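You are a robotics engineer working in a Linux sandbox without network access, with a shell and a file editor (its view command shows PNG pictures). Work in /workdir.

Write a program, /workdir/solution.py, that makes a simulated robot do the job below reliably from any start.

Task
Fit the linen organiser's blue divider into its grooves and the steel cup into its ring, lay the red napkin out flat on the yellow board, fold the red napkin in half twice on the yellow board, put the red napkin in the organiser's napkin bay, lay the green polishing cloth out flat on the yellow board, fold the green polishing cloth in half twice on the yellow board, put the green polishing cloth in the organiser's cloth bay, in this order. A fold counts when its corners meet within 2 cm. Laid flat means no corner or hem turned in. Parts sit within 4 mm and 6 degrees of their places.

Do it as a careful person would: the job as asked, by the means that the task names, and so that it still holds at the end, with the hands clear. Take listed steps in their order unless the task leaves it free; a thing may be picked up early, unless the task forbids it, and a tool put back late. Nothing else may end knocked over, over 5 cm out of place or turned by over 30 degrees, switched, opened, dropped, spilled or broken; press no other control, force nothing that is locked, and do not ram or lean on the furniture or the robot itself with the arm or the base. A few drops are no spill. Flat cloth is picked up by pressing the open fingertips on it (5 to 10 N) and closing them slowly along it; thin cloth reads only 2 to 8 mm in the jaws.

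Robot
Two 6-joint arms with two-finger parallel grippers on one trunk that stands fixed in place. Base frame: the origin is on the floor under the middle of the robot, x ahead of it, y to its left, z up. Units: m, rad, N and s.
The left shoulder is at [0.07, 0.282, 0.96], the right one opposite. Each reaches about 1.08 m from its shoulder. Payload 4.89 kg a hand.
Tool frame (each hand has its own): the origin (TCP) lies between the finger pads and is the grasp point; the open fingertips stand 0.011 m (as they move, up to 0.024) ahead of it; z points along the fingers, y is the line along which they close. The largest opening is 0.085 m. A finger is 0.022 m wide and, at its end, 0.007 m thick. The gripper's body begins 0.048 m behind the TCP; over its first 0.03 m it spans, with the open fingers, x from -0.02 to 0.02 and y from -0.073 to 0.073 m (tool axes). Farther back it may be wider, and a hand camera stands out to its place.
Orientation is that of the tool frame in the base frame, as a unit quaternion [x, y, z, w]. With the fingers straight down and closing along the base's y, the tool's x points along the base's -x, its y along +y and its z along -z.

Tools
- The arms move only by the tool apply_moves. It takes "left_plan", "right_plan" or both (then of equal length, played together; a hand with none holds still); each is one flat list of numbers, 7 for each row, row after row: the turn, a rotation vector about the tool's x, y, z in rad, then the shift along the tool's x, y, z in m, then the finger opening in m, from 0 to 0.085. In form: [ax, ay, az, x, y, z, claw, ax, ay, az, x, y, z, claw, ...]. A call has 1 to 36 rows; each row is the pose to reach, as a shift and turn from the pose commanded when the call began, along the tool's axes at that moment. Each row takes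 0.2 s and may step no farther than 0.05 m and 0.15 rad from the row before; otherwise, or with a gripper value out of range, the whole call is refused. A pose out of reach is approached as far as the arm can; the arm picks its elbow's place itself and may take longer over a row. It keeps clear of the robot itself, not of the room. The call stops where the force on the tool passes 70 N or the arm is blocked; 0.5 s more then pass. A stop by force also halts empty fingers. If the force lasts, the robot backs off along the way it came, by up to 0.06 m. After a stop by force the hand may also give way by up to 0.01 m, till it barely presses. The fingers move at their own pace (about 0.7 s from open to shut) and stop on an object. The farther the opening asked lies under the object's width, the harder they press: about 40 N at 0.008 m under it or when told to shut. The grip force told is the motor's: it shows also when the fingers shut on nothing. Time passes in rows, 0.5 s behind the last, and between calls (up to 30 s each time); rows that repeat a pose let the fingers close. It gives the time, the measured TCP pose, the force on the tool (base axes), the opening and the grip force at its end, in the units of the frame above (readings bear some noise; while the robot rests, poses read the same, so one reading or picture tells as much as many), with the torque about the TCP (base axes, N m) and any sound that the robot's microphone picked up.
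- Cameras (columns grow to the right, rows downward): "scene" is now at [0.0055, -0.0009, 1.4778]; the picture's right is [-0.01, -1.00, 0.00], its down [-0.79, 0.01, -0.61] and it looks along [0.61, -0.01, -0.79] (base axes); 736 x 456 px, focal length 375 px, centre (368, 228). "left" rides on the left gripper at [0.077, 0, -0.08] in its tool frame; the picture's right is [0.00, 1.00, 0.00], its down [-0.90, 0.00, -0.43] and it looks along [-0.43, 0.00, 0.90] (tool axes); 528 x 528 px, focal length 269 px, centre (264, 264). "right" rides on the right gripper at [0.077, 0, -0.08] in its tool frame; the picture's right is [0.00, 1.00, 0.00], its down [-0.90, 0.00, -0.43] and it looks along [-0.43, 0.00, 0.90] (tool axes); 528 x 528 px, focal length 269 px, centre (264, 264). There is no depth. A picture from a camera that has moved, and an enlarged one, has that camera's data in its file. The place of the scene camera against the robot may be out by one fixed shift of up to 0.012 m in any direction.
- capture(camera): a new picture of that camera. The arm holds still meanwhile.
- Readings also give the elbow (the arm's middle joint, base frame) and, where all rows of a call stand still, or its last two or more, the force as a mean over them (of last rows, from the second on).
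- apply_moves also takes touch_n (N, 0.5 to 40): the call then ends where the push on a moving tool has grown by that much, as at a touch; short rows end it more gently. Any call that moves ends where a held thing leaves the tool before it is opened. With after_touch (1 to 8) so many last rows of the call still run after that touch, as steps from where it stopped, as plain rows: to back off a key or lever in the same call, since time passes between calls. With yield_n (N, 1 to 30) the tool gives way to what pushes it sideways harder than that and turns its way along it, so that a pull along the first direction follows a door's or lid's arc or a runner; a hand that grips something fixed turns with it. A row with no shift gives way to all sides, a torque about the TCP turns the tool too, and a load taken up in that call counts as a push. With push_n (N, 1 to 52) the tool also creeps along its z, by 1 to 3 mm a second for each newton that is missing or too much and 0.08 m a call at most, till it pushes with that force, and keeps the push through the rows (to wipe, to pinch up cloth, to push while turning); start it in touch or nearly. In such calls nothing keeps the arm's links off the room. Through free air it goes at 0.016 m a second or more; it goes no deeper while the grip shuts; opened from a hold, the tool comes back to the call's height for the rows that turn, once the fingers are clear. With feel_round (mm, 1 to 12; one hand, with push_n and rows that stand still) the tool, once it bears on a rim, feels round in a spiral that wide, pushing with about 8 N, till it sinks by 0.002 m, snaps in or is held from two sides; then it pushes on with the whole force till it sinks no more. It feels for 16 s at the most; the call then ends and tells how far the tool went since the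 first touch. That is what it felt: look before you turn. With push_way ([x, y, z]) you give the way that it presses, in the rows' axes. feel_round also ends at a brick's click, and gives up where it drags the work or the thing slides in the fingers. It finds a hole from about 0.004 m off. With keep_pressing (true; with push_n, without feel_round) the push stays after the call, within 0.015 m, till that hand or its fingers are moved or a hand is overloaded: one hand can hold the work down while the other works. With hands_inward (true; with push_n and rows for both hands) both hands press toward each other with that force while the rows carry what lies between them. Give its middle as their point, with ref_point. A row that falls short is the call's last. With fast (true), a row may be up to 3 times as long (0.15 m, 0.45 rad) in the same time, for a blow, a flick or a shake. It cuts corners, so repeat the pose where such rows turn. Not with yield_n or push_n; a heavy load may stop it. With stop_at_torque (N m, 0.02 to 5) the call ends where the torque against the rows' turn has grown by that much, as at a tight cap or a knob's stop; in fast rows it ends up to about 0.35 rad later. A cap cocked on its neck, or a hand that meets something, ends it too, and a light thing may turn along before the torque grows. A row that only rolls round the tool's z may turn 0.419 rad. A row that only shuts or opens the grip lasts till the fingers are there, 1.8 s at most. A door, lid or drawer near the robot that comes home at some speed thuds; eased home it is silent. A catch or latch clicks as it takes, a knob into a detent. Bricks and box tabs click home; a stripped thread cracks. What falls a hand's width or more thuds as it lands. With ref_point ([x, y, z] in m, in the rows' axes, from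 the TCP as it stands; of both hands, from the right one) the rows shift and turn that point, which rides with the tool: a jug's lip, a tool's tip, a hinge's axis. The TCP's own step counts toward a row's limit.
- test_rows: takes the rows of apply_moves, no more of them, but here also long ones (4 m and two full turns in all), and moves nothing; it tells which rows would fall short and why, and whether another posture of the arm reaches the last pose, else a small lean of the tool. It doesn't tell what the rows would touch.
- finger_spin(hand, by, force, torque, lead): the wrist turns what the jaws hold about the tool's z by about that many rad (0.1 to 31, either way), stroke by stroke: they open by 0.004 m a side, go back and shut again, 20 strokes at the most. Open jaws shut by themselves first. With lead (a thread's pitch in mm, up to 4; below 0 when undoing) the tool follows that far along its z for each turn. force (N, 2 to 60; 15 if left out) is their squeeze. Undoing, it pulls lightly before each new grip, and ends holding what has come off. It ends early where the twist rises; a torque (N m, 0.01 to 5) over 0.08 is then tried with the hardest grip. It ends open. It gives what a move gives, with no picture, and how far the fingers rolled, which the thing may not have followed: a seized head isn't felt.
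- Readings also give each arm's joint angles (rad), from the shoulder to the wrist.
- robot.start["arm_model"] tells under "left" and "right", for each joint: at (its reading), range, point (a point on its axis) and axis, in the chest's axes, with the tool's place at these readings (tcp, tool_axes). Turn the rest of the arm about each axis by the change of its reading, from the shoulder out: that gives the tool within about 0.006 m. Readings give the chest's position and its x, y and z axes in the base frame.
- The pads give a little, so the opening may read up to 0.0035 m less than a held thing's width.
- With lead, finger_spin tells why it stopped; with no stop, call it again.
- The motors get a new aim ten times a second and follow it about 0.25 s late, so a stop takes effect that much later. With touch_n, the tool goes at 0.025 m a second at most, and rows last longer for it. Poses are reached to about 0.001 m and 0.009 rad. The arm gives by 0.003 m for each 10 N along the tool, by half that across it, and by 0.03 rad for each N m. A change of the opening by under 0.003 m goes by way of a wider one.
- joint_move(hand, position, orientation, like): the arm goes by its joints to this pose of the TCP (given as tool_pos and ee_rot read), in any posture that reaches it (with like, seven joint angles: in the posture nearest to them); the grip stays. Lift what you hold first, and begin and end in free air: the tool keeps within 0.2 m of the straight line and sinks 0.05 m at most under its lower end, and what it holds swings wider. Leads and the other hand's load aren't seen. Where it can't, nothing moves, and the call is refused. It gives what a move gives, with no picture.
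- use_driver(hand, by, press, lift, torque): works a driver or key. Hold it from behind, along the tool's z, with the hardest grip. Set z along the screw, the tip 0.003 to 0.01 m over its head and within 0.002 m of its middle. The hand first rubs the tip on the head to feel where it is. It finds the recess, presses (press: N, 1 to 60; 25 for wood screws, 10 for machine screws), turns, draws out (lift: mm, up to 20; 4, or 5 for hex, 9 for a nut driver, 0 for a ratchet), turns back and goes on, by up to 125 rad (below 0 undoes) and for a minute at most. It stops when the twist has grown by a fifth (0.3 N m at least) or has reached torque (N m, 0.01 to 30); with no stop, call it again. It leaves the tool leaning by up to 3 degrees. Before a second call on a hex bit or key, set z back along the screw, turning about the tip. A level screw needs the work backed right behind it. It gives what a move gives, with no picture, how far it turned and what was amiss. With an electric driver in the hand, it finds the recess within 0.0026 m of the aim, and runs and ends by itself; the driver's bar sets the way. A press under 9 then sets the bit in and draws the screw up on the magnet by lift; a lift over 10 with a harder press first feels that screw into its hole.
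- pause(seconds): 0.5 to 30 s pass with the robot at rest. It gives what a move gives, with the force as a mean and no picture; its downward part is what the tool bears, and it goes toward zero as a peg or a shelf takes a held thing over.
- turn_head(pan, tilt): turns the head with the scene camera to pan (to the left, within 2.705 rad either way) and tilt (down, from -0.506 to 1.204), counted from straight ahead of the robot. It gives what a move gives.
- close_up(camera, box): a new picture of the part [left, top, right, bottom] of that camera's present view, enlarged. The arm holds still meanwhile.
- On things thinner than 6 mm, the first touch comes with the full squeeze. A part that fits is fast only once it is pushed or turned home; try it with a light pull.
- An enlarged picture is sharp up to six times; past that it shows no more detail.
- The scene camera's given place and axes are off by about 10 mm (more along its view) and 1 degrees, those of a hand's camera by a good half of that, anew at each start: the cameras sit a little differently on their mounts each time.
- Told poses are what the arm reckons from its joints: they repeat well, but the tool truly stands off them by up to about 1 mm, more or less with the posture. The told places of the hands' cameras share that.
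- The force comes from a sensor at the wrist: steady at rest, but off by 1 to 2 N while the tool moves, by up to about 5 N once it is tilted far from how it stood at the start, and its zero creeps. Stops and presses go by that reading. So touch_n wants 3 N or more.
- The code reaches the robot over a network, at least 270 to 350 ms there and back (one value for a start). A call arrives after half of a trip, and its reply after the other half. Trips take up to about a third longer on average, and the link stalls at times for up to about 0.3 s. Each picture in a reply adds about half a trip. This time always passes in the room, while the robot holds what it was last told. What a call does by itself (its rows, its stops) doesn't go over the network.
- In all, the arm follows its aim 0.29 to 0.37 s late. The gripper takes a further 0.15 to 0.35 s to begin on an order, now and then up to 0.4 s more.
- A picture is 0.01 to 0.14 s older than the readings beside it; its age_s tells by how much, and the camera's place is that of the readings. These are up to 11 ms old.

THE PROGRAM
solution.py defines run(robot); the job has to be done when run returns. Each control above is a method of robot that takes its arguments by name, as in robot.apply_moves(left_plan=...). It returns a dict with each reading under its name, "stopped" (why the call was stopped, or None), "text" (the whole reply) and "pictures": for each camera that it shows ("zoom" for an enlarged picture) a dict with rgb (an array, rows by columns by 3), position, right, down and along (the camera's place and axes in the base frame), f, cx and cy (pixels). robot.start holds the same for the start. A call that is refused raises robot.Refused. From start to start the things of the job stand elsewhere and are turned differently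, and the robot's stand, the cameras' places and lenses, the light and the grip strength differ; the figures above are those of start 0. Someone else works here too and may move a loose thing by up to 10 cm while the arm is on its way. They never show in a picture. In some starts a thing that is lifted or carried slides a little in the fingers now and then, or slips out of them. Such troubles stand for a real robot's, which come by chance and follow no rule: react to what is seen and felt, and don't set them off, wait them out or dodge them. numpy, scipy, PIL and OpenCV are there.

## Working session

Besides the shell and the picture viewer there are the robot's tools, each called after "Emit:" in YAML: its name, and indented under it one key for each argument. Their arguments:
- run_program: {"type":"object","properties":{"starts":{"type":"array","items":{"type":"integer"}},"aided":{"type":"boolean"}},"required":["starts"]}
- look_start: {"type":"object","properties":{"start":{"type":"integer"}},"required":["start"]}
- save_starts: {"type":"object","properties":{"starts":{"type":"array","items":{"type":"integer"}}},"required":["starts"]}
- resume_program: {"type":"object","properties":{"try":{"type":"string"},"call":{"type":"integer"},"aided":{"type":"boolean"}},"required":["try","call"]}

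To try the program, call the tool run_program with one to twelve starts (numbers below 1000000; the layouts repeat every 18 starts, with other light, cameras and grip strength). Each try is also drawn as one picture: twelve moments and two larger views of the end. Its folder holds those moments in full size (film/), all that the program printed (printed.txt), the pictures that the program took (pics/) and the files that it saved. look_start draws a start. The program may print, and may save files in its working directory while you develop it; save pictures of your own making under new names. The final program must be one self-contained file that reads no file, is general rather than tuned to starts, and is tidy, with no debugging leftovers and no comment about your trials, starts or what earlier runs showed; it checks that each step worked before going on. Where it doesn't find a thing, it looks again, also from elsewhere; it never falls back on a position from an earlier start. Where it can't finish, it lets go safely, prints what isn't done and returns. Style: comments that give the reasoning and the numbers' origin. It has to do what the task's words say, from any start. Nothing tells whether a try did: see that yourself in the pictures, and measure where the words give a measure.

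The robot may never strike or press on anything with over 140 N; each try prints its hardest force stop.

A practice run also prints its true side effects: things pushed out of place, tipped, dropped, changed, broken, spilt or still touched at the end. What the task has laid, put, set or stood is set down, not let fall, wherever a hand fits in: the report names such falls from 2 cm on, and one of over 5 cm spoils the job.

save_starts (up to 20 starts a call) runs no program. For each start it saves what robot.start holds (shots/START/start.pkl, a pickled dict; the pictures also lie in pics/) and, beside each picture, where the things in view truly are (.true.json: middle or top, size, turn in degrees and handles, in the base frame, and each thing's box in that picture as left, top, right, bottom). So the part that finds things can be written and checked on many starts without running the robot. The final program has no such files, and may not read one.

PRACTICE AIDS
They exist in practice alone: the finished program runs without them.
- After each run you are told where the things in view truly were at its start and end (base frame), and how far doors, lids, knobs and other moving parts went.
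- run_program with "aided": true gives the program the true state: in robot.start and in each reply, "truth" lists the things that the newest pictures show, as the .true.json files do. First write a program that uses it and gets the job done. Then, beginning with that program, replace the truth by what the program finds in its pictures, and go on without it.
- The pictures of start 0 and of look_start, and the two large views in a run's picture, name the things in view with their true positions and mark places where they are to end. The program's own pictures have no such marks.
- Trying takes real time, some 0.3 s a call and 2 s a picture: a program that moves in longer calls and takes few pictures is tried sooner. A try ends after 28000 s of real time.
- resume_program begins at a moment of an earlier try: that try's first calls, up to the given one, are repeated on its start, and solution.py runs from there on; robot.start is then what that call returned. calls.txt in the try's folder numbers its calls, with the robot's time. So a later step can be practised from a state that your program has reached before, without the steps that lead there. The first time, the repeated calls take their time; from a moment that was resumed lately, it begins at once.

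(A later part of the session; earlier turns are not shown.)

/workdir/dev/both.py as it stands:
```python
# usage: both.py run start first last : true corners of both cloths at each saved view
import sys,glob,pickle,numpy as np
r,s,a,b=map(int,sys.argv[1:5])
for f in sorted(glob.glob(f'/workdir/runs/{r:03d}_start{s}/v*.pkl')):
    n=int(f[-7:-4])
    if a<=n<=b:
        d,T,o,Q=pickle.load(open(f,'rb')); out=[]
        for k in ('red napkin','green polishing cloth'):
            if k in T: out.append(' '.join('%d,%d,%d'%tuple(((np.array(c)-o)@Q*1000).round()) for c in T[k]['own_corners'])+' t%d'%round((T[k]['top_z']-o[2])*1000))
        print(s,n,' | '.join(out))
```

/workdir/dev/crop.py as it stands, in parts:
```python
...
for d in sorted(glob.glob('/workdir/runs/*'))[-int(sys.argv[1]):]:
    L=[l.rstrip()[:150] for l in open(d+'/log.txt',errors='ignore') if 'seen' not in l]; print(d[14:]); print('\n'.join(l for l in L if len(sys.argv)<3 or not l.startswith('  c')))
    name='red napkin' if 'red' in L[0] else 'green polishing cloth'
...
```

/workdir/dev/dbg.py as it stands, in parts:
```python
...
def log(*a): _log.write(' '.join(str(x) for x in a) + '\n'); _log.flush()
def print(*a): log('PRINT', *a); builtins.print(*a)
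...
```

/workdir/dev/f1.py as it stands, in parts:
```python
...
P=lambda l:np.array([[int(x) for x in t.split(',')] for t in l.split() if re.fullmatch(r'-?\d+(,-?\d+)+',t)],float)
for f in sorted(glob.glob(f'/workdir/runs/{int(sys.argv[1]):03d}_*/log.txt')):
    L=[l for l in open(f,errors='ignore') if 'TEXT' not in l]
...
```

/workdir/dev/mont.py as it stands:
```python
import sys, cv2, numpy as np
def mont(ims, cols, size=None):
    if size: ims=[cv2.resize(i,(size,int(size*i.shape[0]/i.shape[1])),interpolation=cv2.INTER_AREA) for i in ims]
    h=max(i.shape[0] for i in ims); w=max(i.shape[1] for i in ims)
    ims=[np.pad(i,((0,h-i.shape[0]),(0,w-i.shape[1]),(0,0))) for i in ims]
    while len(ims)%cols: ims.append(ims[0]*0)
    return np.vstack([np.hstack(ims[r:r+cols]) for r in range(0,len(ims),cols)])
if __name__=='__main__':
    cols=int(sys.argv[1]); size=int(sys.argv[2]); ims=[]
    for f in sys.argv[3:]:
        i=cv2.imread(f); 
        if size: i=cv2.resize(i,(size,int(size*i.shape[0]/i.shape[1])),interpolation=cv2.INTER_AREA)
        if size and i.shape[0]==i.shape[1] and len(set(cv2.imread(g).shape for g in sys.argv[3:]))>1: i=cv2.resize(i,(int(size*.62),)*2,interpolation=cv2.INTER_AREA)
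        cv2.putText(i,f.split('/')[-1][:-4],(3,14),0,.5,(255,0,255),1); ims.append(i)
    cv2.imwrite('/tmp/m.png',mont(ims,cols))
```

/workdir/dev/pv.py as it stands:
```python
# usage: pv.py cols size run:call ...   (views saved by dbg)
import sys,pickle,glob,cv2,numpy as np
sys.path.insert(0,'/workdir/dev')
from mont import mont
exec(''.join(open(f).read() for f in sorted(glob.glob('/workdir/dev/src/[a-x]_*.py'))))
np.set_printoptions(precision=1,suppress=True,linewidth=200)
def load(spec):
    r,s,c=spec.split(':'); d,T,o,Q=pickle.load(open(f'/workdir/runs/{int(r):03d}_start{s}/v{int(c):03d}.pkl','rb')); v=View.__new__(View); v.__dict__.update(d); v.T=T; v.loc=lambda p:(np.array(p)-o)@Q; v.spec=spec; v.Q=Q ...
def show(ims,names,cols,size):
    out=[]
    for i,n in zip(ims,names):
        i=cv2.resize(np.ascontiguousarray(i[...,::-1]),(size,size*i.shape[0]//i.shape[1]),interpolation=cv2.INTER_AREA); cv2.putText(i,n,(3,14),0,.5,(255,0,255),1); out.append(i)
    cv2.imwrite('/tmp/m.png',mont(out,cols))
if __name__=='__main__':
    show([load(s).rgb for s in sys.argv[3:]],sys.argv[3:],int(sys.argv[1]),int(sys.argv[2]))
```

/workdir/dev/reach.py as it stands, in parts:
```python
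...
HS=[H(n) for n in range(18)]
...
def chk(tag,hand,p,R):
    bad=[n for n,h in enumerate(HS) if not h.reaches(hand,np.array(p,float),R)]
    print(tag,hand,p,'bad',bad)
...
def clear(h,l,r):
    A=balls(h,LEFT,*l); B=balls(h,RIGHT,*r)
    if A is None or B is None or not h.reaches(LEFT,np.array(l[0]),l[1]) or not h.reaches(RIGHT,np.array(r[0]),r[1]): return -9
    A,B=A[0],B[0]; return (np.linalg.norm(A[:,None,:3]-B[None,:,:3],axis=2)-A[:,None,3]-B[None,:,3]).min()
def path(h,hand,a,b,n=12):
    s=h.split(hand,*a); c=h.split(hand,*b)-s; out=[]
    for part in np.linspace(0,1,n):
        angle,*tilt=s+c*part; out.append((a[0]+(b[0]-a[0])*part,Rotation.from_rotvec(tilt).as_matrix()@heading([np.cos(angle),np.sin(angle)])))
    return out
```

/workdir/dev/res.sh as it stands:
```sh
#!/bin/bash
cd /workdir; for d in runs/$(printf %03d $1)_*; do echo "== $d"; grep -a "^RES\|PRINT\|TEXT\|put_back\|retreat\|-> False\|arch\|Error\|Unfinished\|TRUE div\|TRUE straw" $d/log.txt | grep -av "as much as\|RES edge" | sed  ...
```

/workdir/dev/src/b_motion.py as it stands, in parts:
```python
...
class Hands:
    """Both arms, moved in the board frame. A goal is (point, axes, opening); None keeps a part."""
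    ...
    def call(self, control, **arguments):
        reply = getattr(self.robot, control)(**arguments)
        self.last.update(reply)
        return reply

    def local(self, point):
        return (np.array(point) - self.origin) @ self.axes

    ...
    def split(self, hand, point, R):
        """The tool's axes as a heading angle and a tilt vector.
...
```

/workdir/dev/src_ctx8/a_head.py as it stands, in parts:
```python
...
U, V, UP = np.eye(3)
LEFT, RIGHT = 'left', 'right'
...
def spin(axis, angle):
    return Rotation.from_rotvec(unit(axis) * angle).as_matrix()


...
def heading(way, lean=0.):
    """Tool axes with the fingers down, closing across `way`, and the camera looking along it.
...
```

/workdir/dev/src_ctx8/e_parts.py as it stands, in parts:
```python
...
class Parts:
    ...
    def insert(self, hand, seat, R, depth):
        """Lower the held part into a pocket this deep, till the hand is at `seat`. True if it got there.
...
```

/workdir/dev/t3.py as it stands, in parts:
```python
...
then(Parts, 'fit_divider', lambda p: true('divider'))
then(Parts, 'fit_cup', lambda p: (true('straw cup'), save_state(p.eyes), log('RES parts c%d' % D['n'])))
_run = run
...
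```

Emit:
run_program:
  starts: [180,182,184,185,187,188,190,192,193,194,195,196]
  aided: true

```text
start 180: the program ran to its end; ended at 854 s after 317 calls; force stops 0; side effects: none; picture: runs/067_start180/film.png
truly, at the start (base frame, m): divider middle [0.856, 0.049, 0.773], turned -47.0 degrees; straw cup middle [0.77, 0.16, 0.775], turned 129.0 degrees; red napkin middle [0.476, 0.061, 0.739], its own corners [[0.304, 0.094, 0.717], [0.448, -0.091, 0.698], [0.644, 0.02, 0.747], [0.512, 0.231, 0.741]], 100% lying open; yellow board top [0.721, -0.081, 0.744], turned -45.0 degrees; organiser's napkin bay top [0.87, -0.3, 0.745], turned -45.0 degrees; green polishing cloth middle [0.612, 0.219, 0.739], its own corners [[0.43, 0.203, 0.715], [0.611, 0.035, 0.745], [0.792, 0.225, 0.741], [0.616, 0.388, 0.709]], 100% lying open; organiser's cloth bay top [0.993, -0.177, 0.745], turned -45.0 degrees; measure leaflet middle [0.956, 0.459, 0.873], turned 45.0 degrees
truly, at the end (base frame, m): divider middle [0.932, -0.238, 0.772], turned -45.0 degrees; straw cup middle [0.953, -0.053, 0.78], turned 119.0 degrees; red napkin middle [0.862, -0.31, 0.749], its own corners [[0.777, -0.309, 0.747], [0.779, -0.305, 0.748], [0.784, -0.312, 0.749], [0.783, -0.314, 0.746]], 28% lying open; yellow board top [0.721, -0.081, 0.744], turned -45.0 degrees; organiser's napkin bay top [0.87, -0.3, 0.745], turned -45.0 degrees; green polishing cloth middle [0.99, -0.184, 0.751], its own corners [[0.903, -0.204, 0.756], [0.909, -0.175, 0.748], [0.908, -0.189, 0.751], [0.902, -0.196, 0.746]], 28% lying open; organiser's cloth bay top [0.993, -0.177, 0.745], turned -45.0 degrees; linen organiser middle [0.911, -0.217, 0.757], turned -45.0 degrees

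start 182: the program ran to its end; ended at 883 s after 341 calls; force stops 0; side effects: none; picture: runs/067_start182/film.png
truly, at the start (base frame, m): divider middle [0.832, 0.082, 0.773], turned -40.0 degrees; straw cup middle [0.745, 0.177, 0.775], turned 142.0 degrees; red napkin middle [0.439, 0.084, 0.739], its own corners [[0.259, 0.099, 0.727], [0.435, -0.075, 0.702], [0.61, 0.069, 0.748], [0.449, 0.258, 0.741]], 100% lying open; yellow board top [0.686, -0.045, 0.744], turned -45.0 degrees; organiser's napkin bay top [0.834, -0.264, 0.745], turned -45.0 degrees; green polishing cloth middle [0.578, 0.249, 0.739], its own corners [[0.409, 0.26, 0.698], [0.542, 0.069, 0.741], [0.756, 0.22, 0.741], [0.603, 0.429, 0.732]], 100% lying open; organiser's cloth bay top [0.957, -0.141, 0.745], turned -45.0 degrees; measure leaflet middle [0.92, 0.494, 0.873], turned 45.0 degrees; divider rest middle [0.832, 0.082, 0.75], turned -40.0 degrees; valve spring middle [0.969, 0.134, 0.763], turned 135.0 degrees; linen organiser middle [0.875, -0.182, 0.757], turned -45.0 degrees
truly, at the end (base frame, m): divider middle [0.897, -0.203, 0.772], turned -45.0 degrees; straw cup middle [0.917, -0.018, 0.78], turned 137.0 degrees; red napkin middle [0.829, -0.272, 0.75], its own corners [[0.749, -0.269, 0.746], [0.746, -0.271, 0.748], [0.746, -0.278, 0.749], [0.75, -0.281, 0.746]], 27% lying open; yellow board top [0.686, -0.045, 0.744], turned -45.0 degrees; organiser's napkin bay top [0.835, -0.265, 0.745], turned -45.0 degrees; green polishing cloth middle [0.953, -0.149, 0.752], its own corners [[0.867, -0.151, 0.748], [0.868, -0.137, 0.748], [0.867, -0.144, 0.751], [0.867, -0.158, 0.746]], 27% lying open; organiser's cloth bay top [0.958, -0.142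, 0.745], turned -45.0 degrees; linen organiser middle [0.875, -0.182, 0.757], turned -45.0 degrees

start 184: the program ran to its end; ended at 341 s after 135 calls; force stops 0; side effects: none; picture: runs/067_start184/film.png
truly, at the start (base frame, m): divider middle [0.794, 0.06, 0.773], turned -46.0 degrees; straw cup middle [0.697, 0.147, 0.775], turned 146.0 degrees; red napkin middle [0.44, 0.053, 0.741], its own corners [[0.257, 0.052, 0.741], [0.434, -0.124, 0.74], [0.614, 0.053, 0.745], [0.437, 0.228, 0.741]], 100% lying open; yellow board top [0.651, -0.081, 0.744], turned -45.0 degrees; organiser's napkin bay top [0.799, -0.3, 0.745], turned -45.0 degrees; green polishing cloth middle [0.549, 0.229, 0.739], its own corners [[0.387, 0.23, 0.69], [0.514, 0.048, 0.741], [0.727, 0.202, 0.741], [0.571, 0.402, 0.718]], 99% lying open; organiser's cloth bay top [0.922, -0.177, 0.745], turned -45.0 degrees; divider rest middle [0.794, 0.06, 0.75], turned -46.0 degrees
truly, at the end (base frame, m): divider middle [0.861, -0.238, 0.772], turned -45.0 degrees; straw cup middle [0.697, 0.147, 0.775], turned 146.0 degrees; red napkin middle [0.44, 0.053, 0.741], its own corners [[0.257, 0.052, 0.741], [0.434, -0.124, 0.74], [0.614, 0.053, 0.745], [0.437, 0.228, 0.741]], 100% lying open; yellow board top [0.651, -0.081, 0.744], turned -45.0 degrees; organiser's napkin bay top [0.799, -0.3, 0.745], turned -45.0 degrees; green polishing cloth middle [0.549, 0.229, 0.739], its own corners [[0.387, 0.23, 0.69], [0.514, 0.048, 0.741], [0.727, 0.202, 0.741], [0.571, 0.402, 0.718]], 99% lying open; organiser's cloth bay top [0.922, -0.177, 0.745], turned -45.0 degrees; linen organiser middle [0.84, -0.217, 0.757], turned -45.0 degrees
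Stopped: the cup would not go into its ring. Not done: fit the cup, lay out the red cloth, fold the red cloth, fold again the red cloth, put away the red cloth, lay out the green cloth, fold the green cloth, fold again the green cloth, put away the green cloth.

start 185: the program ran to its end; ended at 634 s after 250 calls; force stops 0; side effects: none; picture: runs/067_start185/film.png
truly, at the start (base frame, m): divider middle [0.833, -0.058, 0.773], turned -44.0 degrees; straw cup middle [0.792, 0.057, 0.775], turned -61.0 degrees; red napkin middle [0.436, -0.057, 0.739], its own corners [[0.256, -0.037, 0.73], [0.433, -0.208, 0.694], [0.607, -0.079, 0.748], [0.452, 0.116, 0.741]], 100% lying open; yellow board top [0.686, -0.187, 0.744], turned -45.0 degrees; organiser's napkin bay top [0.834, -0.406, 0.745], turned -45.0 degrees; green polishing cloth middle [0.574, 0.106, 0.74], its own corners [[0.385, 0.086, 0.733], [0.585, -0.077, 0.747], [0.754, 0.123, 0.741], [0.567, 0.275, 0.708]], 100% lying open; organiser's cloth bay top [0.957, -0.283, 0.745], turned -45.0 degrees; linen organiser middle [0.875, -0.324, 0.757], turned -45.0 degrees
truly, at the end (base frame, m): divider middle [0.896, -0.344, 0.772], turned -45.0 degrees; straw cup middle [0.917, -0.159, 0.78], turned -77.0 degrees; red napkin middle [0.831, -0.414, 0.75], its own corners [[0.75, -0.412, 0.746], [0.749, -0.411, 0.747], [0.747, -0.419, 0.749], [0.751, -0.426, 0.746]], 27% lying open; yellow board top [0.686, -0.187, 0.744], turned -45.0 degrees; organiser's napkin bay top [0.834, -0.406, 0.745], turned -45.0 degrees; green polishing cloth middle [0.707, -0.196, 0.749], its own corners [[0.537, -0.249, 0.745], [0.646, -0.238, 0.745], [0.854, -0.212, 0.753], [0.686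, -0.036, 0.745]], 72% lying open; organiser's cloth bay top [0.957, -0.283, 0.745], turned -45.0 degrees; linen organiser middle [0.875, -0.324, 0.757], turned -45.0 degrees
Stopped: the green cloth would not lie flat on the board. Not done: lay out the green cloth, fold the green cloth, fold again the green cloth, put away the green cloth.

start 187: the program ran to its end; ended at 841 s after 306 calls; force stops 0; side effects: none; picture: runs/067_start187/film.png
truly, at the start (base frame, m): divider middle [0.829, -0.052, 0.773], turned -42.0 degrees; straw cup middle [0.739, 0.035, 0.775], turned 137.0 degrees; red napkin middle [0.437, -0.04, 0.739], its own corners [[0.266, -0.015, 0.711], [0.409, -0.199, 0.705], [0.606, -0.074, 0.749], [0.467, 0.133, 0.741]], 100% lying open; yellow board top [0.686, -0.187, 0.744], turned -45.0 degrees; organiser's napkin bay top [0.834, -0.406, 0.745], turned -45.0 degrees; green polishing cloth middle [0.591, 0.119, 0.74], its own corners [[0.413, 0.13, 0.707], [0.561, -0.063, 0.742], [0.771, 0.095, 0.741], [0.61, 0.292, 0.717]], 100% lying open; organiser's cloth bay top [0.957, -0.283, 0.745], turned -45.0 degrees
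truly, at the end (base frame, m): divider middle [0.896, -0.345, 0.772], turned -45.0 degrees; straw cup middle [0.915, -0.159, 0.78], turned 128.0 degrees; red napkin middle [0.832, -0.412, 0.752], its own corners [[0.75, -0.394, 0.747], [0.748, -0.4, 0.747], [0.751, -0.408, 0.749], [0.758, -0.393, 0.746]], 28% lying open; yellow board top [0.686, -0.187, 0.744], turned -45.0 degrees; organiser's napkin bay top [0.834, -0.406, 0.745], turned -45.0 degrees; green polishing cloth middle [0.952, -0.29, 0.75], its own corners [[0.862, -0.294, 0.748], [0.865, -0.285, 0.75], [0.869, -0.292, 0.751], [0.866, -0.292, 0.746]], 28% lying open; organiser's cloth bay top [0.957, -0.283, 0.745], turned -45.0 degrees; linen organiser middle [0.875, -0.324, 0.757], turned -45.0 degrees

start 188: the program ran to its end; ended at 443 s after 175 calls; force stops 0; side effects: none; picture: runs/067_start188/film.png
truly, at the start (base frame, m): divider middle [0.911, 0.092, 0.773], turned -51.0 degrees; straw cup middle [0.788, 0.189, 0.775], turned 136.0 degrees; red napkin middle [0.517, 0.116, 0.74], its own corners [[0.341, 0.119, 0.717], [0.5, -0.06, 0.739], [0.69, 0.106, 0.741], [0.527, 0.288, 0.729]], 100% lying open; yellow board top [0.757, -0.045, 0.744], turned -45.0 degrees; organiser's napkin bay top [0.905, -0.264, 0.745], turned -45.0 degrees; green polishing cloth middle [0.656, 0.266, 0.739], its own corners [[0.473, 0.259, 0.716], [0.647, 0.082, 0.742], [0.837, 0.263, 0.741], [0.666, 0.436, 0.71]], 100% lying open; organiser's cloth bay top [1.028, -0.141, 0.745], turned -45.0 degrees
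truly, at the end (base frame, m): divider middle [0.967, -0.202, 0.772], turned -45.0 degrees; straw cup middle [0.988, -0.017, 0.78], turned 125.0 degrees; red napkin middle [0.765, -0.063, 0.745], its own corners [[0.583, -0.065, 0.745], [0.761, -0.234, 0.745], [0.934, -0.066, 0.746], [0.762, 0.109, 0.745]], 100% lying open; yellow board top [0.757, -0.045, 0.744], turned -45.0 degrees; organiser's napkin bay top [0.906, -0.264, 0.745], turned -45.0 degrees; green polishing cloth middle [0.697, 0.234, 0.741], its own corners [[0.513, 0.283, 0.74], [0.65, 0.064, 0.745], [0.87, 0.182, 0.741], [0.744, 0.409, 0.741]], 100% lying open; organiser's cloth bay top [1.029, -0.141, 0.745], turned -45.0 degrees; linen organiser middle [0.946, -0.182, 0.757], turned -45.0 degrees
Stopped: the red cloth would not lie flat on the board. Not done: lay out the red cloth, fold the red cloth, fold again the red cloth, put away the red cloth, lay out the green cloth, fold the green cloth, fold again the green cloth, put away the green cloth.

start 190: the program ran to its end; ended at 853 s after 317 calls; force stops 0; side effects: none; picture: runs/067_start190/film.png
truly, at the start (base frame, m): divider middle [0.873, 0.197, 0.773], turned -35.0 degrees; straw cup middle [0.781, 0.291, 0.775], turned 131.0 degrees; red napkin middle [0.486, 0.181, 0.74], its own corners [[0.324, 0.174, 0.699], [0.504, 0.006, 0.732], [0.657, 0.204, 0.747], [0.459, 0.354, 0.74]], 100% lying open; yellow board top [0.721, 0.061, 0.744], turned -45.0 degrees; organiser's napkin bay top [0.87, -0.158, 0.745], turned -45.0 degrees; green polishing cloth middle [0.616, 0.353, 0.74], its own corners [[0.426, 0.345, 0.734], [0.615, 0.169, 0.746], [0.797, 0.359, 0.741], [0.61, 0.532, 0.724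]], 100% lying open; organiser's cloth bay top [0.993, -0.035, 0.745], turned -45.0 degrees; linen organiser middle [0.91, -0.076, 0.757], turned -45.0 degrees; divider rest middle [0.873, 0.197, 0.75], turned -35.0 degrees
truly, at the end (base frame, m): divider middle [0.93, -0.097, 0.772], turned -45.0 degrees; straw cup middle [0.949, 0.088, 0.78], turned 144.0 degrees; red napkin middle [0.868, -0.166, 0.751], its own corners [[0.788, -0.165, 0.746], [0.785, -0.161, 0.747], [0.783, -0.166, 0.75], [0.789, -0.174, 0.746]], 27% lying open; yellow board top [0.721, 0.061, 0.744], turned -45.0 degrees; organiser's napkin bay top [0.869, -0.159, 0.745], turned -45.0 degrees; green polishing cloth middle [0.995, -0.036, 0.752], its own corners [[0.912, -0.047, 0.748], [0.917, -0.025, 0.76], [0.909, -0.038, 0.753], [0.91, -0.044, 0.746]], 29% lying open; organiser's cloth bay top [0.992, -0.035, 0.745], turned -45.0 degrees; linen organiser middle [0.91, -0.076, 0.757], turned -45.0 degrees
Stopped: the green cloth does not lie folded in its bay. Not done: put away the green cloth.

start 192: the program ran to its end; ended at 639 s after 239 calls; force stops 0; side effects: none; picture: runs/067_start192/film.png
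truly, at the start (base frame, m): divider middle [0.795, 0.131, 0.773], turned -45.0 degrees; straw cup middle [0.759, 0.242, 0.775], turned -103.0 degrees; red napkin middle [0.402, 0.125, 0.739], its own corners [[0.22, 0.147, 0.735], [0.391, -0.031, 0.699], [0.573, 0.101, 0.748], [0.421, 0.298, 0.741]], 100% lying open; yellow board top [0.651, -0.01, 0.744], turned -45.0 degrees; organiser's napkin bay top [0.799, -0.229, 0.745], turned -45.0 degrees; green polishing cloth middle [0.574, 0.277, 0.741], its own corners [[0.384, 0.278, 0.742], [0.566, 0.093, 0.749], [0.756, 0.274, 0.741], [0.573, 0.459, 0.736]], 100% lying open; organiser's cloth bay top [0.922, -0.106, 0.745], turned -45.0 degrees; linen organiser middle [0.84, -0.147, 0.757], turned -45.0 degrees; divider rest middle [0.795, 0.131, 0.75], turned -45.0 degrees
truly, at the end (base frame, m): divider middle [0.862, -0.168, 0.772], turned -45.0 degrees; straw cup middle [0.88, 0.017, 0.78], turned -96.0 degrees; red napkin middle [0.796, -0.235, 0.75], its own corners [[0.716, -0.234, 0.746], [0.713, -0.23, 0.747], [0.711, -0.235, 0.75], [0.716, -0.243, 0.746]], 28% lying open; yellow board top [0.651, -0.01, 0.744], turned -45.0 degrees; organiser's napkin bay top [0.799, -0.229, 0.745], turned -45.0 degrees; green polishing cloth middle [0.662, -0.034, 0.747], its own corners [[0.473, -0.023, 0.745], [0.655, -0.21, 0.745], [0.824, -0.01, 0.745], [0.685, 0.134, 0.745]], 94% lying open; organiser's cloth bay top [0.922, -0.106, 0.745], turned -45.0 degrees; linen organiser middle [0.84, -0.147, 0.757], turned -45.0 degrees
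Stopped: the green cloth would not lie flat on the board. Not done: lay out the green cloth, fold the green cloth, fold again the green cloth, put away the green cloth.

start 193: the program ran to its end; ended at 395 s after 153 calls; force stops 0; side effects: red napkin on the floor; picture: runs/067_start193/film.png
truly, at the start (base frame, m): divider middle [0.826, 0.169, 0.773], turned -39.0 degrees; straw cup middle [0.732, 0.253, 0.775], turned 137.0 degrees; red napkin middle [0.433, 0.167, 0.739], its own corners [[0.251, 0.179, 0.734], [0.425, 0.002, 0.71], [0.605, 0.154, 0.746], [0.443, 0.341, 0.738]], 100% lying open; yellow board top [0.686, 0.025, 0.744], turned -45.0 degrees; organiser's napkin bay top [0.834, -0.194, 0.745], turned -45.0 degrees; green polishing cloth middle [0.593, 0.34, 0.739], its own corners [[0.408, 0.34, 0.721], [0.581, 0.156, 0.742], [0.774, 0.335, 0.741], [0.595, 0.504, 0.705]], 100% lying open; organiser's cloth bay top [0.957, -0.071, 0.745], turned -45.0 degrees; linen organiser middle [0.875, -0.111, 0.757], turned -45.0 degrees
truly, at the end (base frame, m): divider middle [0.897, -0.132, 0.772], turned -45.0 degrees; straw cup middle [0.916, 0.052, 0.78], turned 143.0 degrees; red napkin middle [0.632, -0.13, 0.005], its own corners [[0.549, -0.086, 0.001], [0.69, -0.267, 0.01], [0.784, -0.11, 0.001], [0.577, 0.023, 0.001]], 68% lying open; yellow board top [0.686, 0.025, 0.744], turned -45.0 degrees; organiser's napkin bay top [0.834, -0.194, 0.745], turned -45.0 degrees; green polishing cloth middle [0.593, 0.339, 0.739], its own corners [[0.413, 0.334, 0.711], [0.579, 0.155, 0.741], [0.773, 0.332, 0.741], [0.595, 0.506, 0.708]], 100% lying open; organiser's cloth bay top [0.957, -0.071, 0.745], turned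 -45.0 degrees; linen organiser middle [0.875, -0.111, 0.757], turned -45.0 degrees
Stopped: the red cloth was not found. Not done: lay out the red cloth, fold the red cloth, fold again the red cloth, put away the red cloth, lay out the green cloth, fold the green cloth, fold again the green cloth, put away the green cloth.

start 194: the program ran to its end; ended at 845 s after 311 calls; force stops 0; side effects: none; picture: runs/067_start194/film.png
truly, at the start (base frame, m): divider middle [0.866, 0.052, 0.773], turned -47.0 degrees; straw cup middle [0.788, 0.214, 0.775], turned -17.0 degrees; red napkin middle [0.467, 0.05, 0.738], its own corners [[0.296, 0.069, 0.71], [0.47, -0.106, 0.698], [0.638, 0.038, 0.747], [0.473, 0.224, 0.74]], 98% lying open; yellow board top [0.721, -0.081, 0.744], turned -45.0 degrees; organiser's napkin bay top [0.87, -0.3, 0.745], turned -45.0 degrees; green polishing cloth middle [0.609, 0.184, 0.741], its own corners [[0.419, 0.199, 0.738], [0.585, 0.0, 0.746], [0.789, 0.166, 0.741], [0.623, 0.366, 0.741]], 100% lying open; organiser's cloth bay top [0.993, -0.177, 0.745], turned -45.0 degrees; divider rest middle [0.866, 0.052, 0.75], turned -47.0 degrees; measure leaflet middle [0.956, 0.459, 0.873], turned 45.0 degrees
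truly, at the end (base frame, m): divider middle [0.932, -0.239, 0.772], turned -45.0 degrees; straw cup middle [0.953, -0.053, 0.78], turned -26.0 degrees; red napkin middle [0.867, -0.302, 0.751], its own corners [[0.787, -0.292, 0.747], [0.787, -0.292, 0.748], [0.784, -0.299, 0.749], [0.79, -0.29, 0.746]], 27% lying open; yellow board top [0.721, -0.081, 0.744], turned -45.0 degrees; organiser's napkin bay top [0.87, -0.3, 0.745], turned -45.0 degrees; green polishing cloth middle [0.994, -0.177, 0.754], its own corners [[0.913, -0.195, 0.748], [0.916, -0.174, 0.749], [0.91, -0.185, 0.75], [0.909, -0.201, 0.746]], 26% lying open; organiser's cloth bay top [0.993, -0.177, 0.745], turned -45.0 degrees; linen organiser middle [0.91, -0.217, 0.757], turned -45.0 degrees

start 195: the program ran to its end; ended at 861 s after 333 calls; force stops 0; side effects: none; picture: runs/067_start195/film.png
truly, at the start (base frame, m): divider middle [0.795, 0.131, 0.773], turned -45.0 degrees; straw cup middle [0.694, 0.227, 0.775], turned 135.0 degrees; red napkin middle [0.384, 0.131, 0.737], its own corners [[0.214, 0.138, 0.705], [0.395, -0.032, 0.708], [0.556, 0.133, 0.741], [0.382, 0.298, 0.719]], 96% lying open; yellow board top [0.651, -0.01, 0.744], turned -45.0 degrees; organiser's napkin bay top [0.799, -0.229, 0.745], turned -45.0 degrees; green polishing cloth middle [0.533, 0.282, 0.739], its own corners [[0.35, 0.28, 0.715], [0.519, 0.098, 0.742], [0.713, 0.275, 0.741], [0.541, 0.46, 0.722]], 100% lying open; organiser's cloth bay top [0.922, -0.106, 0.745], turned -45.0 degrees; linen organiser middle [0.84, -0.147, 0.757], turned -45.0 degrees; divider rest middle [0.795, 0.131, 0.75], turned -45.0 degrees
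truly, at the end (base frame, m): divider middle [0.863, -0.168, 0.772], turned -45.0 degrees; straw cup middle [0.882, 0.017, 0.78], turned 143.0 degrees; red napkin middle [0.796, -0.236, 0.752], its own corners [[0.712, -0.231, 0.747], [0.717, -0.227, 0.748], [0.714, -0.238, 0.748], [0.72, -0.227, 0.746]], 27% lying open; yellow board top [0.651, -0.01, 0.744], turned -45.0 degrees; organiser's napkin bay top [0.8, -0.229, 0.745], turned -45.0 degrees; green polishing cloth middle [0.919, -0.115, 0.749], its own corners [[0.824, -0.121, 0.747], [0.837, -0.097, 0.749], [0.841, -0.106, 0.751], [0.831, -0.117, 0.746]], 29% lying open; organiser's cloth bay top [0.923, -0.106, 0.745], turned -45.0 degrees; linen organiser middle [0.841, -0.147, 0.757], turned -45.0 degrees

start 196: the program ran to its end; ended at 424 s after 176 calls; force stops 0; side effects: none; picture: runs/067_start196/film.png
truly, at the start (base frame, m): divider middle [0.761, 0.025, 0.773], turned -43.0 degrees; straw cup middle [0.657, 0.113, 0.775], turned 131.0 degrees; red napkin middle [0.361, 0.035, 0.739], its own corners [[0.179, 0.032, 0.733], [0.358, -0.141, 0.731], [0.534, 0.035, 0.741], [0.358, 0.208, 0.73]], 100% lying open; yellow board top [0.615, -0.116, 0.744], turned -45.0 degrees; organiser's napkin bay top [0.764, -0.335, 0.745], turned -45.0 degrees; green polishing cloth middle [0.511, 0.171, 0.741], its own corners [[0.32, 0.162, 0.739], [0.511, -0.013, 0.747], [0.692, 0.177, 0.741], [0.503, 0.351, 0.73]], 100% lying open; organiser's cloth bay top [0.887, -0.212, 0.745], turned -45.0 degrees; linen organiser middle [0.804, -0.253, 0.757], turned -45.0 degrees; divider rest middle [0.761, 0.025, 0.75], turned -43.0 degrees
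truly, at the end (base frame, m): divider middle [0.826, -0.274, 0.772], turned -45.0 degrees; straw cup middle [0.846, -0.089, 0.78], turned 118.0 degrees; red napkin middle [0.615, -0.14, 0.745], its own corners [[0.435, -0.117, 0.745], [0.587, -0.311, 0.744], [0.786, -0.164, 0.745], [0.635, 0.032, 0.745]], 100% lying open; yellow board top [0.615, -0.116, 0.744], turned -45.0 degrees; organiser's napkin bay top [0.764, -0.335, 0.745], turned -45.0 degrees; green polishing cloth middle [0.541, 0.154, 0.741], its own corners [[0.352, 0.18, 0.741], [0.512, -0.025, 0.745], [0.718, 0.123, 0.741], [0.566, 0.333, 0.741]], 100% lying open; organiser's cloth bay top [0.887, -0.212, 0.745], turned -45.0 degrees; linen organiser middle [0.804, -0.253, 0.757], turned -45.0 degrees
Stopped: the red cloth would not lie flat on the board. Not done: lay out the red cloth, fold the red cloth, fold again the red cloth, put away the red cloth, lay out the green cloth, fold the green cloth, fold again the green cloth, put away the green cloth.
```

```bash
cd /workdir; cat > dev/sum.py <<'E'
# usage: sum.py run : one line of results a start, then the oddities
import sys,glob,re
for d in sorted(glob.glob(f'/workdir/runs/{int(sys.argv[1]):03d}_*')):
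    s=int(d.split('start')[1]); out=[]; odd=[]
    for l in open(d+'/log.txt',errors='ignore'):
        w=l.split()
        if re.match(r'RES (red|gre) ',l):
            out.append((('| ' if w[2]=='flat' else '')+f'{w[2]}@{w[3][1:]} '+{'flat':w[4],'f1':' '.join(w[6:8])}.get(w[2],w[4])+f' t{w[-1]}'))
        elif l.startswith('RES parts'): out.append('parts@'+w[2][1:])
        elif 'arch' in w[2:3]: out.append('A')
        elif re.search('TEXT|PRINT|put_back|retreat|-> False|Error|Unfinished|stopped',l): odd.append(re.sub(' hand out of reach, approached as far as the arm can','',l.strip())[:110])
    print(s,f'L{s%18}',' '.join(out))
    for l in odd[:3]+odd[3:][-1:]: print('      ',l)
E
python3 dev/sum.py 67
```

```text
180 L0 parts@112 | flat@143 245 t3 f1@169 -1,-1 -2,1 t16 f2@188 5 t28 bay@212 10 t24 A | flat@241 257 t6 f1@267 5,-6 4,7 t16 f2@286 15 t34 bay@316 31 t27
182 L2 parts@130 | flat@161 245 t10 f1@187 -1,1 -1,0 t16 f2@206 5 t35 bay@230 12 t31 A | flat@259 255 t9 f1@291 4,-6 1,1 t16 f2@310 17 t35 bay@340 21 t35
184 L4 
       128 c53 insert right [260.3,36.9,29.2] 0.03 -> False
       139 c58 put_back right [2.9,200.6,30.2] 0.06 -> None
       PRINT Stopped: the cup would not go into its ring. Not done: fit the cup, lay out the red cloth, fold the red 
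185 L5 parts@90 | flat@121 245 t4 f1@147 -1,1 -2,2 t16 f2@166 8 t31 bay@190 15 t30 A | flat@249 110 t32
       c38 TEXT left: row 12 (row 12: joint 3 at its end (1 is at the shoulder); short by 0.011 m and 0.0 rad)
       PRINT Stopped: the green cloth would not lie flat on the board. Not done: lay out the green cloth, fold the gr
187 L7 parts@111 | flat@143 246 t4 f1@169 1,-3 0,1 t15 f2@188 11 t26 bay@212 17 t27 A | flat@236 257 t7 f1@262 6,-9 1,2 t17 f2@281 10 t28 bay@305 10 t26
       c38 TEXT left: row 12 (row 12: joint 3 at its end (1 is at the shoulder); short by 0.01 m and 0.0 rad)
       c79 TEXT left: row 3 (row 3: joint 3 at its end (1 is at the shoulder); short by 0.01 m and 0.0 rad)
188 L8 parts@110 A A A | flat@174 241 t4
       c78 TEXT left: row 3 (row 3: joint 3 at its end (1 is at the shoulder); short by 0.01 m and 0.0 rad)
       PRINT Stopped: the red cloth would not lie flat on the board. Not done: lay out the red cloth, fold the red cl
190 L10 parts@129 | flat@160 246 t4 f1@186 -1,-2 -3,3 t16 f2@205 10 t35 bay@229 14 t34 | flat@247 257 t6 f1@273 4,5 1,14 t18 f2@292 32 t34 bay@316 26 t20
       PRINT Stopped: the green cloth does not lie folded in its bay. Not done: put away the green cloth.
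192 L12 parts@114 | flat@145 245 t4 f1@171 -1,0 -3,1 t16 f2@190 11 t32 bay@214 13 t31 | flat@238 200 t29
       PRINT Stopped: the green cloth would not lie flat on the board. Not done: lay out the green cloth, fold the gr
193 L13 parts@111 A A | flat@152 113 t-722
       PRINT Stopped: the red cloth was not found. Not done: lay out the red cloth, fold the red cloth, fold again th
194 L14 parts@111 | flat@143 243 t7 f1@169 1,2 0,3 t16 f2@188 5 t26 bay@212 11 t22 | flat@229 253 t9 f1@267 4,4 -1,6 t17 f2@286 17 t37 bay@310 28 t36
195 L15 parts@115 A A | flat@171 245 t5 f1@197 -1,-2 -2,4 t16 f2@216 7 t31 bay@240 13 t29 | flat@257 256 t9 f1@283 6,-8 4,4 t18 f2@302 14 t25 bay@332 27 t23
196 L16 parts@111 A A | flat@175 246 t5
       PRINT Stopped: the red cloth would not lie flat on the board. Not done: lay out the red cloth, fold the red cl
```

```bash
cd /workdir; for s in 188 193 196; do echo == $s; grep -av "as much as\|seen" runs/067_start$s/log.txt | awk '/RES parts/{p=1} p' | cut -c1-110; done; for s in 185 192; do echo == $s; grep -av "as much as\|seen" runs/067_start$s/log.txt | awk '/RES red bay/{p=1} p' | cut -c1-110; done; python3 dev/both.py 67 185 190 194; python3 dev/both.py 67 192 214 218
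```

```text
== 188
RES parts c110
  c117 slide -410,-173,-27 -171,-190,-4 -153,61,-3 -400,77,-7 top 0
  c123 slide -401,-194,-58 -155,-192,-11 -197,50,-3 -402,9,-52 top 4
  c129 slide -355,-185,-93 -124,-182,-5 -197,44,-3 -411,-34,-40 top 4
 317 c129 arch [-152.0,-147.0,0.0] 0.1747 -> None
  c135 slide -340,-187,-107 -118,-175,-3 -197,37,-3 -413,-53,-35 top 7
 336 c135 arch [-152.0,-147.0,0.0] 0.3123 -> None
  c141 slide -330,-188,-125 -109,-189,-16 -201,25,-3 -413,-75,-35 top 5
 356 c141 arch [-152.0,-147.0,0.0] 0.3602 -> None
  c149 slide -276,-192,-109 -39,-190,-60 -79,1,2 -313,-40,-3 top 8
 383 c149 zip_over [-274.8,-101.5,0.0] 0.3855 -> None
  c156 slide -107,-185,-94 132,-188,-86 139,-22,2 -107,-21,1 top 3
  c162 slide -107,-183,-3 138,-173,-3 138,68,2 -106,68,1 top 4
  c168 slide -104,-151,1 140,-140,1 140,102,2 -106,99,1 top 4
  c174 slide -109,-137,1 137,-130,1 140,111,2 -105,113,1 top 4
RES red flat c174 241 343 top 4
PRINT Stopped: the red cloth would not lie flat on the board. Not done: lay out the red cloth, fold the red cl
== 193
RES parts c111
  c120 slide -390,-188,-84 -147,-193,-40 -188,27,-3 -409,-16,-41 top 1
  c126 slide -349,-189,-119 -117,-186,-32 -191,18,-2 -414,-62,-32 top 7
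 315 c126 arch [-152.0,-147.0,0.0] 0.1647 -> None
  c132 slide -322,-188,-142 -102,-179,-26 -199,9,-3 -414,-95,-30 top 8
 335 c132 arch [-152.0,-147.0,0.0] 0.29 -> None
  c140 slide -286,-191,-126 -53,-187,-96 -73,-24,1 -316,-57,-3 top 4
 362 c140 zip_over [-275.5,-107.8,0.0] 0.3976 -> None
  c147 slide -98,-190,-133 143,-184,-115 137,-46,1 -111,-60,1 top 5
RES red flat c152 113 236 top -722
PRINT Stopped: the red cloth was not found. Not done: lay out the red cloth, fold the red cloth, fold again th
== 196
RES parts c111
  c118 slide -413,-203,-11 -164,-199,-13 -164,50,-3 -411,48,-15 top 0
  c124 slide -391,-185,-74 -150,-193,-23 -197,42,-3 -405,-8,-50 top 1
  c130 slide -356,-185,-103 -122,-183,-18 -195,33,-3 -413,-44,-37 top 3
 308 c130 arch [-152.0,-147.0,0.0] 0.1836 -> None
  c136 slide -338,-186,-122 -110,-184,-25 -196,24,-3 -414,-67,-32 top 4
 325 c136 arch [-152.0,-147.0,0.0] 0.2885 -> None
  c144 slide -275,-187,-112 -37,-185,-61 -86,5,1 -316,-42,-3 top 11
 352 c144 zip_over [-273.0,-102.3,0.0] 0.3413 -> None
  c151 slide -127,-178,-83 116,-191,-93 141,-25,1 -105,-7,1 top 5
  c157 slide -141,-188,-5 103,-193,-47 147,19,1 -98,57,1 top 5
  c163 slide -127,-161,0 118,-186,-5 151,60,1 -96,87,1 top 5
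  c169 slide -126,-132,1 118,-161,-1 154,84,1 -92,115,1 top 5
  c175 slide -127,-127,1 118,-157,0 155,87,1 -90,119,1 top 5
RES red flat c175 246 346 top 5
PRINT Stopped: the red cloth would not lie flat on the board. Not done: lay out the red cloth, fold the red cl
== 185
RES red bay c190 15 -3,4 -4,4 0,-3 8,-5 top 30
  c197 slide -406,33,-48 -180,9,-3 -152,269,-3 -400,279,-37 top 1
  c204 slide -412,43,-28 -164,12,-3 -124,260,-3 -379,299,-14 top 7
 518 c204 arch [-152.0,147.0,0.0] -0.1501 -> None
  c211 slide -303,-119,-3 -154,-70,-3 -47,71,10 -284,144,-3 top 40
 542 c211 zip_over [-272.5,137.0,0.0] -0.1468 -> None
  c218 slide -242,-101,-1 -157,-67,-2 -6,68,5 -245,122,-3 top 40
 563 c218 zip_over [-194.2,-4.5,0.0] [] -0.4493 -> None
  c225 slide 0,-192,-5 54,-101,1 111,103,11 -114,44,1 top 37
  c231 slide -3,-189,-4 33,-86,1 124,99,2 -119,46,1 top 33
  c237 slide -53,-151,1 9,-63,1 136,101,8 -109,103,1 top 33
  c243 slide -55,-152,1 8,-64,1 136,102,8 -109,103,1 top 33
  c249 slide -62,-149,1 8,-64,1 137,102,9 -107,107,1 top 32
RES gre flat c249 110 206 top 32
PRINT Stopped: the green cloth would not lie flat on the board. Not done: lay out the green cloth, fold the gr
== 192
RES red bay c214 13 0,2 -5,3 -2,-2 7,-4 top 31
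  c223 slide -290,-135,-3 -33,-92,1 -112,158,1 -292,128,-3 top 26
 599 c223 zip_over [-264.0,137.2,0.0] [] -0.02795 -> None
  c230 slide -118,-101,1 139,-145,1 154,117,1 -41,150,1 top 27
  c236 slide -116,-134,1 145,-138,1 123,123,1 -77,126,1 top 29
RES gre flat c238 200 345 top 29
PRINT Stopped: the green cloth would not lie flat on the board. Not done: lay out the green cloth, fold the gr
185 190 204,-113,2 203,-113,3 207,-120,5 215,-123,2 t30 | -405,-18,-11 -150,8,2 -171,268,-3 -411,243,-36 t2
185 193 204,-113,2 203,-113,3 207,-120,5 215,-123,2 t30 | -405,-18,-11 -150,8,2 -171,268,-3 -411,243,-36 t2
192 214 205,-112,2 200,-112,3 202,-117,6 211,-119,2 t31 | -393,15,-3 -134,12,4 -124,273,-3 -384,279,-7 t4
192 217 205,-112,2 200,-112,3 202,-117,6 211,-119,2 t31 | -393,15,-3 -134,12,4 -124,273,-3 -384,279,-7 t4
```

```bash
cd /workdir; cat > /tmp/a.py <<'E'
import sys; sys.path.insert(0,'/workdir/dev')
from reach import *
def Rr(roll,yaw=0,cam=U): return spin(UP,yaw)@spin(U,roll)@heading(cam)
print([ (n,tuple((h.local(h.arms[LEFT].points[0])[:2]*100).round().astype(int)),tuple((h.local(h.arms[RIGHT].points[0])[:2]*100).round().astype(int))) for n,h in enumerate(HS)])
for roll in (1.,.8):
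  for cam,cn in ((U,'U'),(-U,'-U')):
    for yaw in (0,-.4,.4):
        chk(f'L r{roll} {cn} y{yaw}',LEFT,(-.375,-.19,-.0),Rr(roll,yaw,cam)); chk(f'R r{roll} {cn} y{yaw}',RIGHT,(-.175,-.19,-.0),Rr(roll,yaw,cam))
for lr,ly,ry in ((1,0,0),(.5,0,0),(.5,-.4,0),(.5,0,.4),(1,-.5,0),(1,-.8,0)):
    print(lr,ly,ry,[int(1000*clear(h,((-.375,-.18,0),Rr(lr,ly)),((-.175,-.19,0),Rr(1.,ry)))) for h in HS])
print('left alone',[int(1000*clear(h,((-.375,-.19,0),Rr(1)),(Hands.PARKS[RIGHT][0],Hands.PARKS[RIGHT][1]))) for h in HS])
E
python3 /tmp/a.py | sed 's/np.int64//g'; python3 dev/pv.py 6 300 67:185:206 67:185:213 67:192:217 67:192:225 67:192:233 67:196:171
```

```text
[(0, ((-82), (-11)), ((-23), (-71))), (1, ((-77), (-16)), ((-18), (-76))), (2, ((-77), (-11)), ((-18), (-71))), (3, ((-72), (-11)), ((-13), (-71))), (4, ((-77), (-6)), ((-18), (-66))), (5, ((-87), (-1)), ((-28), (-61))), (6, ((-67), (-16)), ((-8), (-76))), (7, ((-87), (-1)), ((-28), (-61))), (8, ((-82), (-16)), ((-23), (-76))), (9, ((-77), (-16)), ((-18), (-76))), (10, ((-72), (-21)), ((-13), (-81))), (11, ((-82), (-1)), ((-23), (-61))), (12, ((-72), (-11)), ((-13), (-71))), (13, ((-72), (-16)), ((-13), (-76))), (14, ((-82), (-11)), ((-23), (-71))), (15, ((-72), (-11)), ((-13), (-71))), (16, ((-77), (-1)), ((-18), (-61))), (17, ((-67), (-16)), ((-8), (-76)))]
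L r1.0 U y0 left (-0.375, -0.19, -0.0) bad []
R r1.0 U y0 right (-0.175, -0.19, -0.0) bad [4, 11, 16]
L r1.0 U y-0.4 left (-0.375, -0.19, -0.0) bad []
R r1.0 U y-0.4 right (-0.175, -0.19, -0.0) bad [5, 7, 11, 16]
L r1.0 U y0.4 left (-0.375, -0.19, -0.0) bad []
R r1.0 U y0.4 right (-0.175, -0.19, -0.0) bad [16]
L r1.0 -U y0 left (-0.375, -0.19, -0.0) bad []
R r1.0 -U y0 right (-0.175, -0.19, -0.0) bad [4, 11, 16]
L r1.0 -U y-0.4 left (-0.375, -0.19, -0.0) bad [0, 2, 3, 6, 12, 13, 14, 15, 17]
R r1.0 -U y-0.4 right (-0.175, -0.19, -0.0) bad [5, 7, 11, 16]
L r1.0 -U y0.4 left (-0.375, -0.19, -0.0) bad []
R r1.0 -U y0.4 right (-0.175, -0.19, -0.0) bad [5, 7, 11, 16]
L r0.8 U y0 left (-0.375, -0.19, -0.0) bad []
R r0.8 U y0 right (-0.175, -0.19, -0.0) bad []
L r0.8 U y-0.4 left (-0.375, -0.19, -0.0) bad []
R r0.8 U y-0.4 right (-0.175, -0.19, -0.0) bad []
L r0.8 U y0.4 left (-0.375, -0.19, -0.0) bad []
R r0.8 U y0.4 right (-0.175, -0.19, -0.0) bad [16]
L r0.8 -U y0 left (-0.375, -0.19, -0.0) bad [10]
R r0.8 -U y0 right (-0.175, -0.19, -0.0) bad []
L r0.8 -U y-0.4 left (-0.375, -0.19, -0.0) bad [2, 3, 4, 5, 7, 11, 12, 15]
R r0.8 -U y-0.4 right (-0.175, -0.19, -0.0) bad []
L r0.8 -U y0.4 left (-0.375, -0.19, -0.0) bad []
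R r0.8 -U y0.4 right (-0.175, -0.19, -0.0) bad [5, 7, 16]
1 0 0 [98, 114, 112, 116, -9000, -20, 116, -20, 109, 114, 116, -9000, 116, 116, 97, 116, -9000, 116]
0.5 0 0 [122, 122, 122, 122, -9000, 51, 122, 51, 122, 122, 122, -9000, 122, 122, 122, 122, -9000, 122]
0.5 -0.4 0 [139, 139, 139, 139, -9000, 80, 139, 80, 139, 139, 139, -9000, 139, 139, 139, 139, -9000, 139]
0.5 0 0.4 [150, 150, 150, 150, 141, 50, 150, 50, 150, 150, 150, 70, 150, 150, 150, 150, -9000, 150]
1 -0.5 0 [153, 153, 153, 153, -9000, 73, 68, 73, 153, 153, 66, -9000, 153, 133, 153, 153, -9000, 69]
1 -0.8 0 [172, 135, 172, 117, -9000, 140, -9000, 140, 172, 135, -9000, -9000, 117, 72, 172, 116, -9000, -9000]
left alone [69, 138, 92, 120, 54, -25, 194, -25, 120, 138, 212, 2, 120, 163, 69, 120, 36, 194]Traceback (most recent call last):
  File "/workdir/dev/pv.py", line 15, in <module>
    show([load(s).rgb for s in sys.argv[3:]],sys.argv[3:],int(sys.argv[1]),int(sys.argv[2]))
          ~~~~^^^
  File "/workdir/dev/pv.py", line 8, in load
    r,s,c=spec.split(':'); d,T,o,Q=pickle.load(open(f'/workdir/runs/{int(r):03d}_start{s}/v{int(c):03d}.pkl','rb')); v=View.__new__(View); v.__dict__.update(d); v.T=T; v.loc=lambda p:(np.array(p)-o)@Q; v.spec=spec; v.Q=Q; return v
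                                               ~~~~^^^^^^^^^^^^^^^^^^^^^^^^^^^^^^^^^^^^^^^^^^^^^^^^^^^^^^^^^^^^^^^
FileNotFoundError: [Errno 2] No such file or directory: '/workdir/runs/067_start192/v233.pkl'
```

View /tmp/m.png

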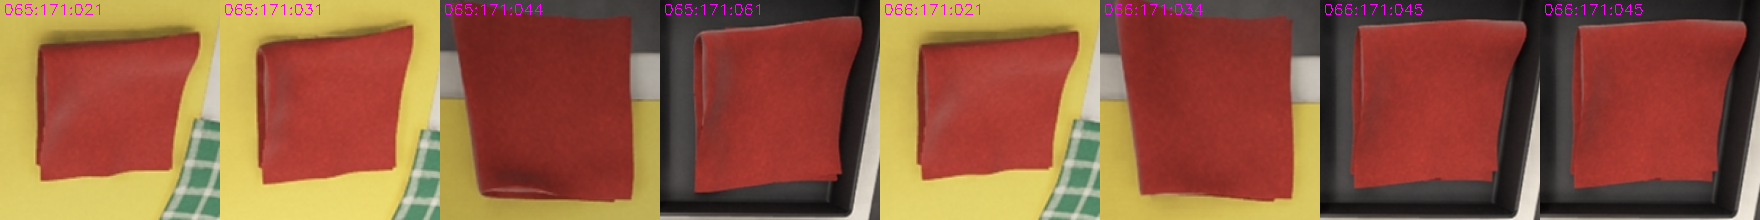

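```bash
cd /workdir; cat > dev/nv.py <<'E'
# usage: nv.py cols size run:start:call...  shows the first saved view at or after each call
import sys; sys.path.insert(0,'/workdir/dev')
from pv import *
def near(s):
    r,n,c=s.split(':'); k=[int(f[-7:-4]) for f in sorted(glob.glob(f'/workdir/runs/{int(r):03d}_start{n}/v*.pkl'))]; return f'{r}:{n}:{next((x for x in k if x>=int(c)),k[-1])}'
if __name__=='__main__':
    S=[near(s) for s in sys.argv[3:]]; show([load(s).rgb for s in S],S,int(sys.argv[1]),int(sys.argv[2]))
E
python3 dev/nv.py 6 300 67:185:205 67:185:212 67:192:216 67:192:224 67:192:231 67:196:170
```

```text
(no output)
```

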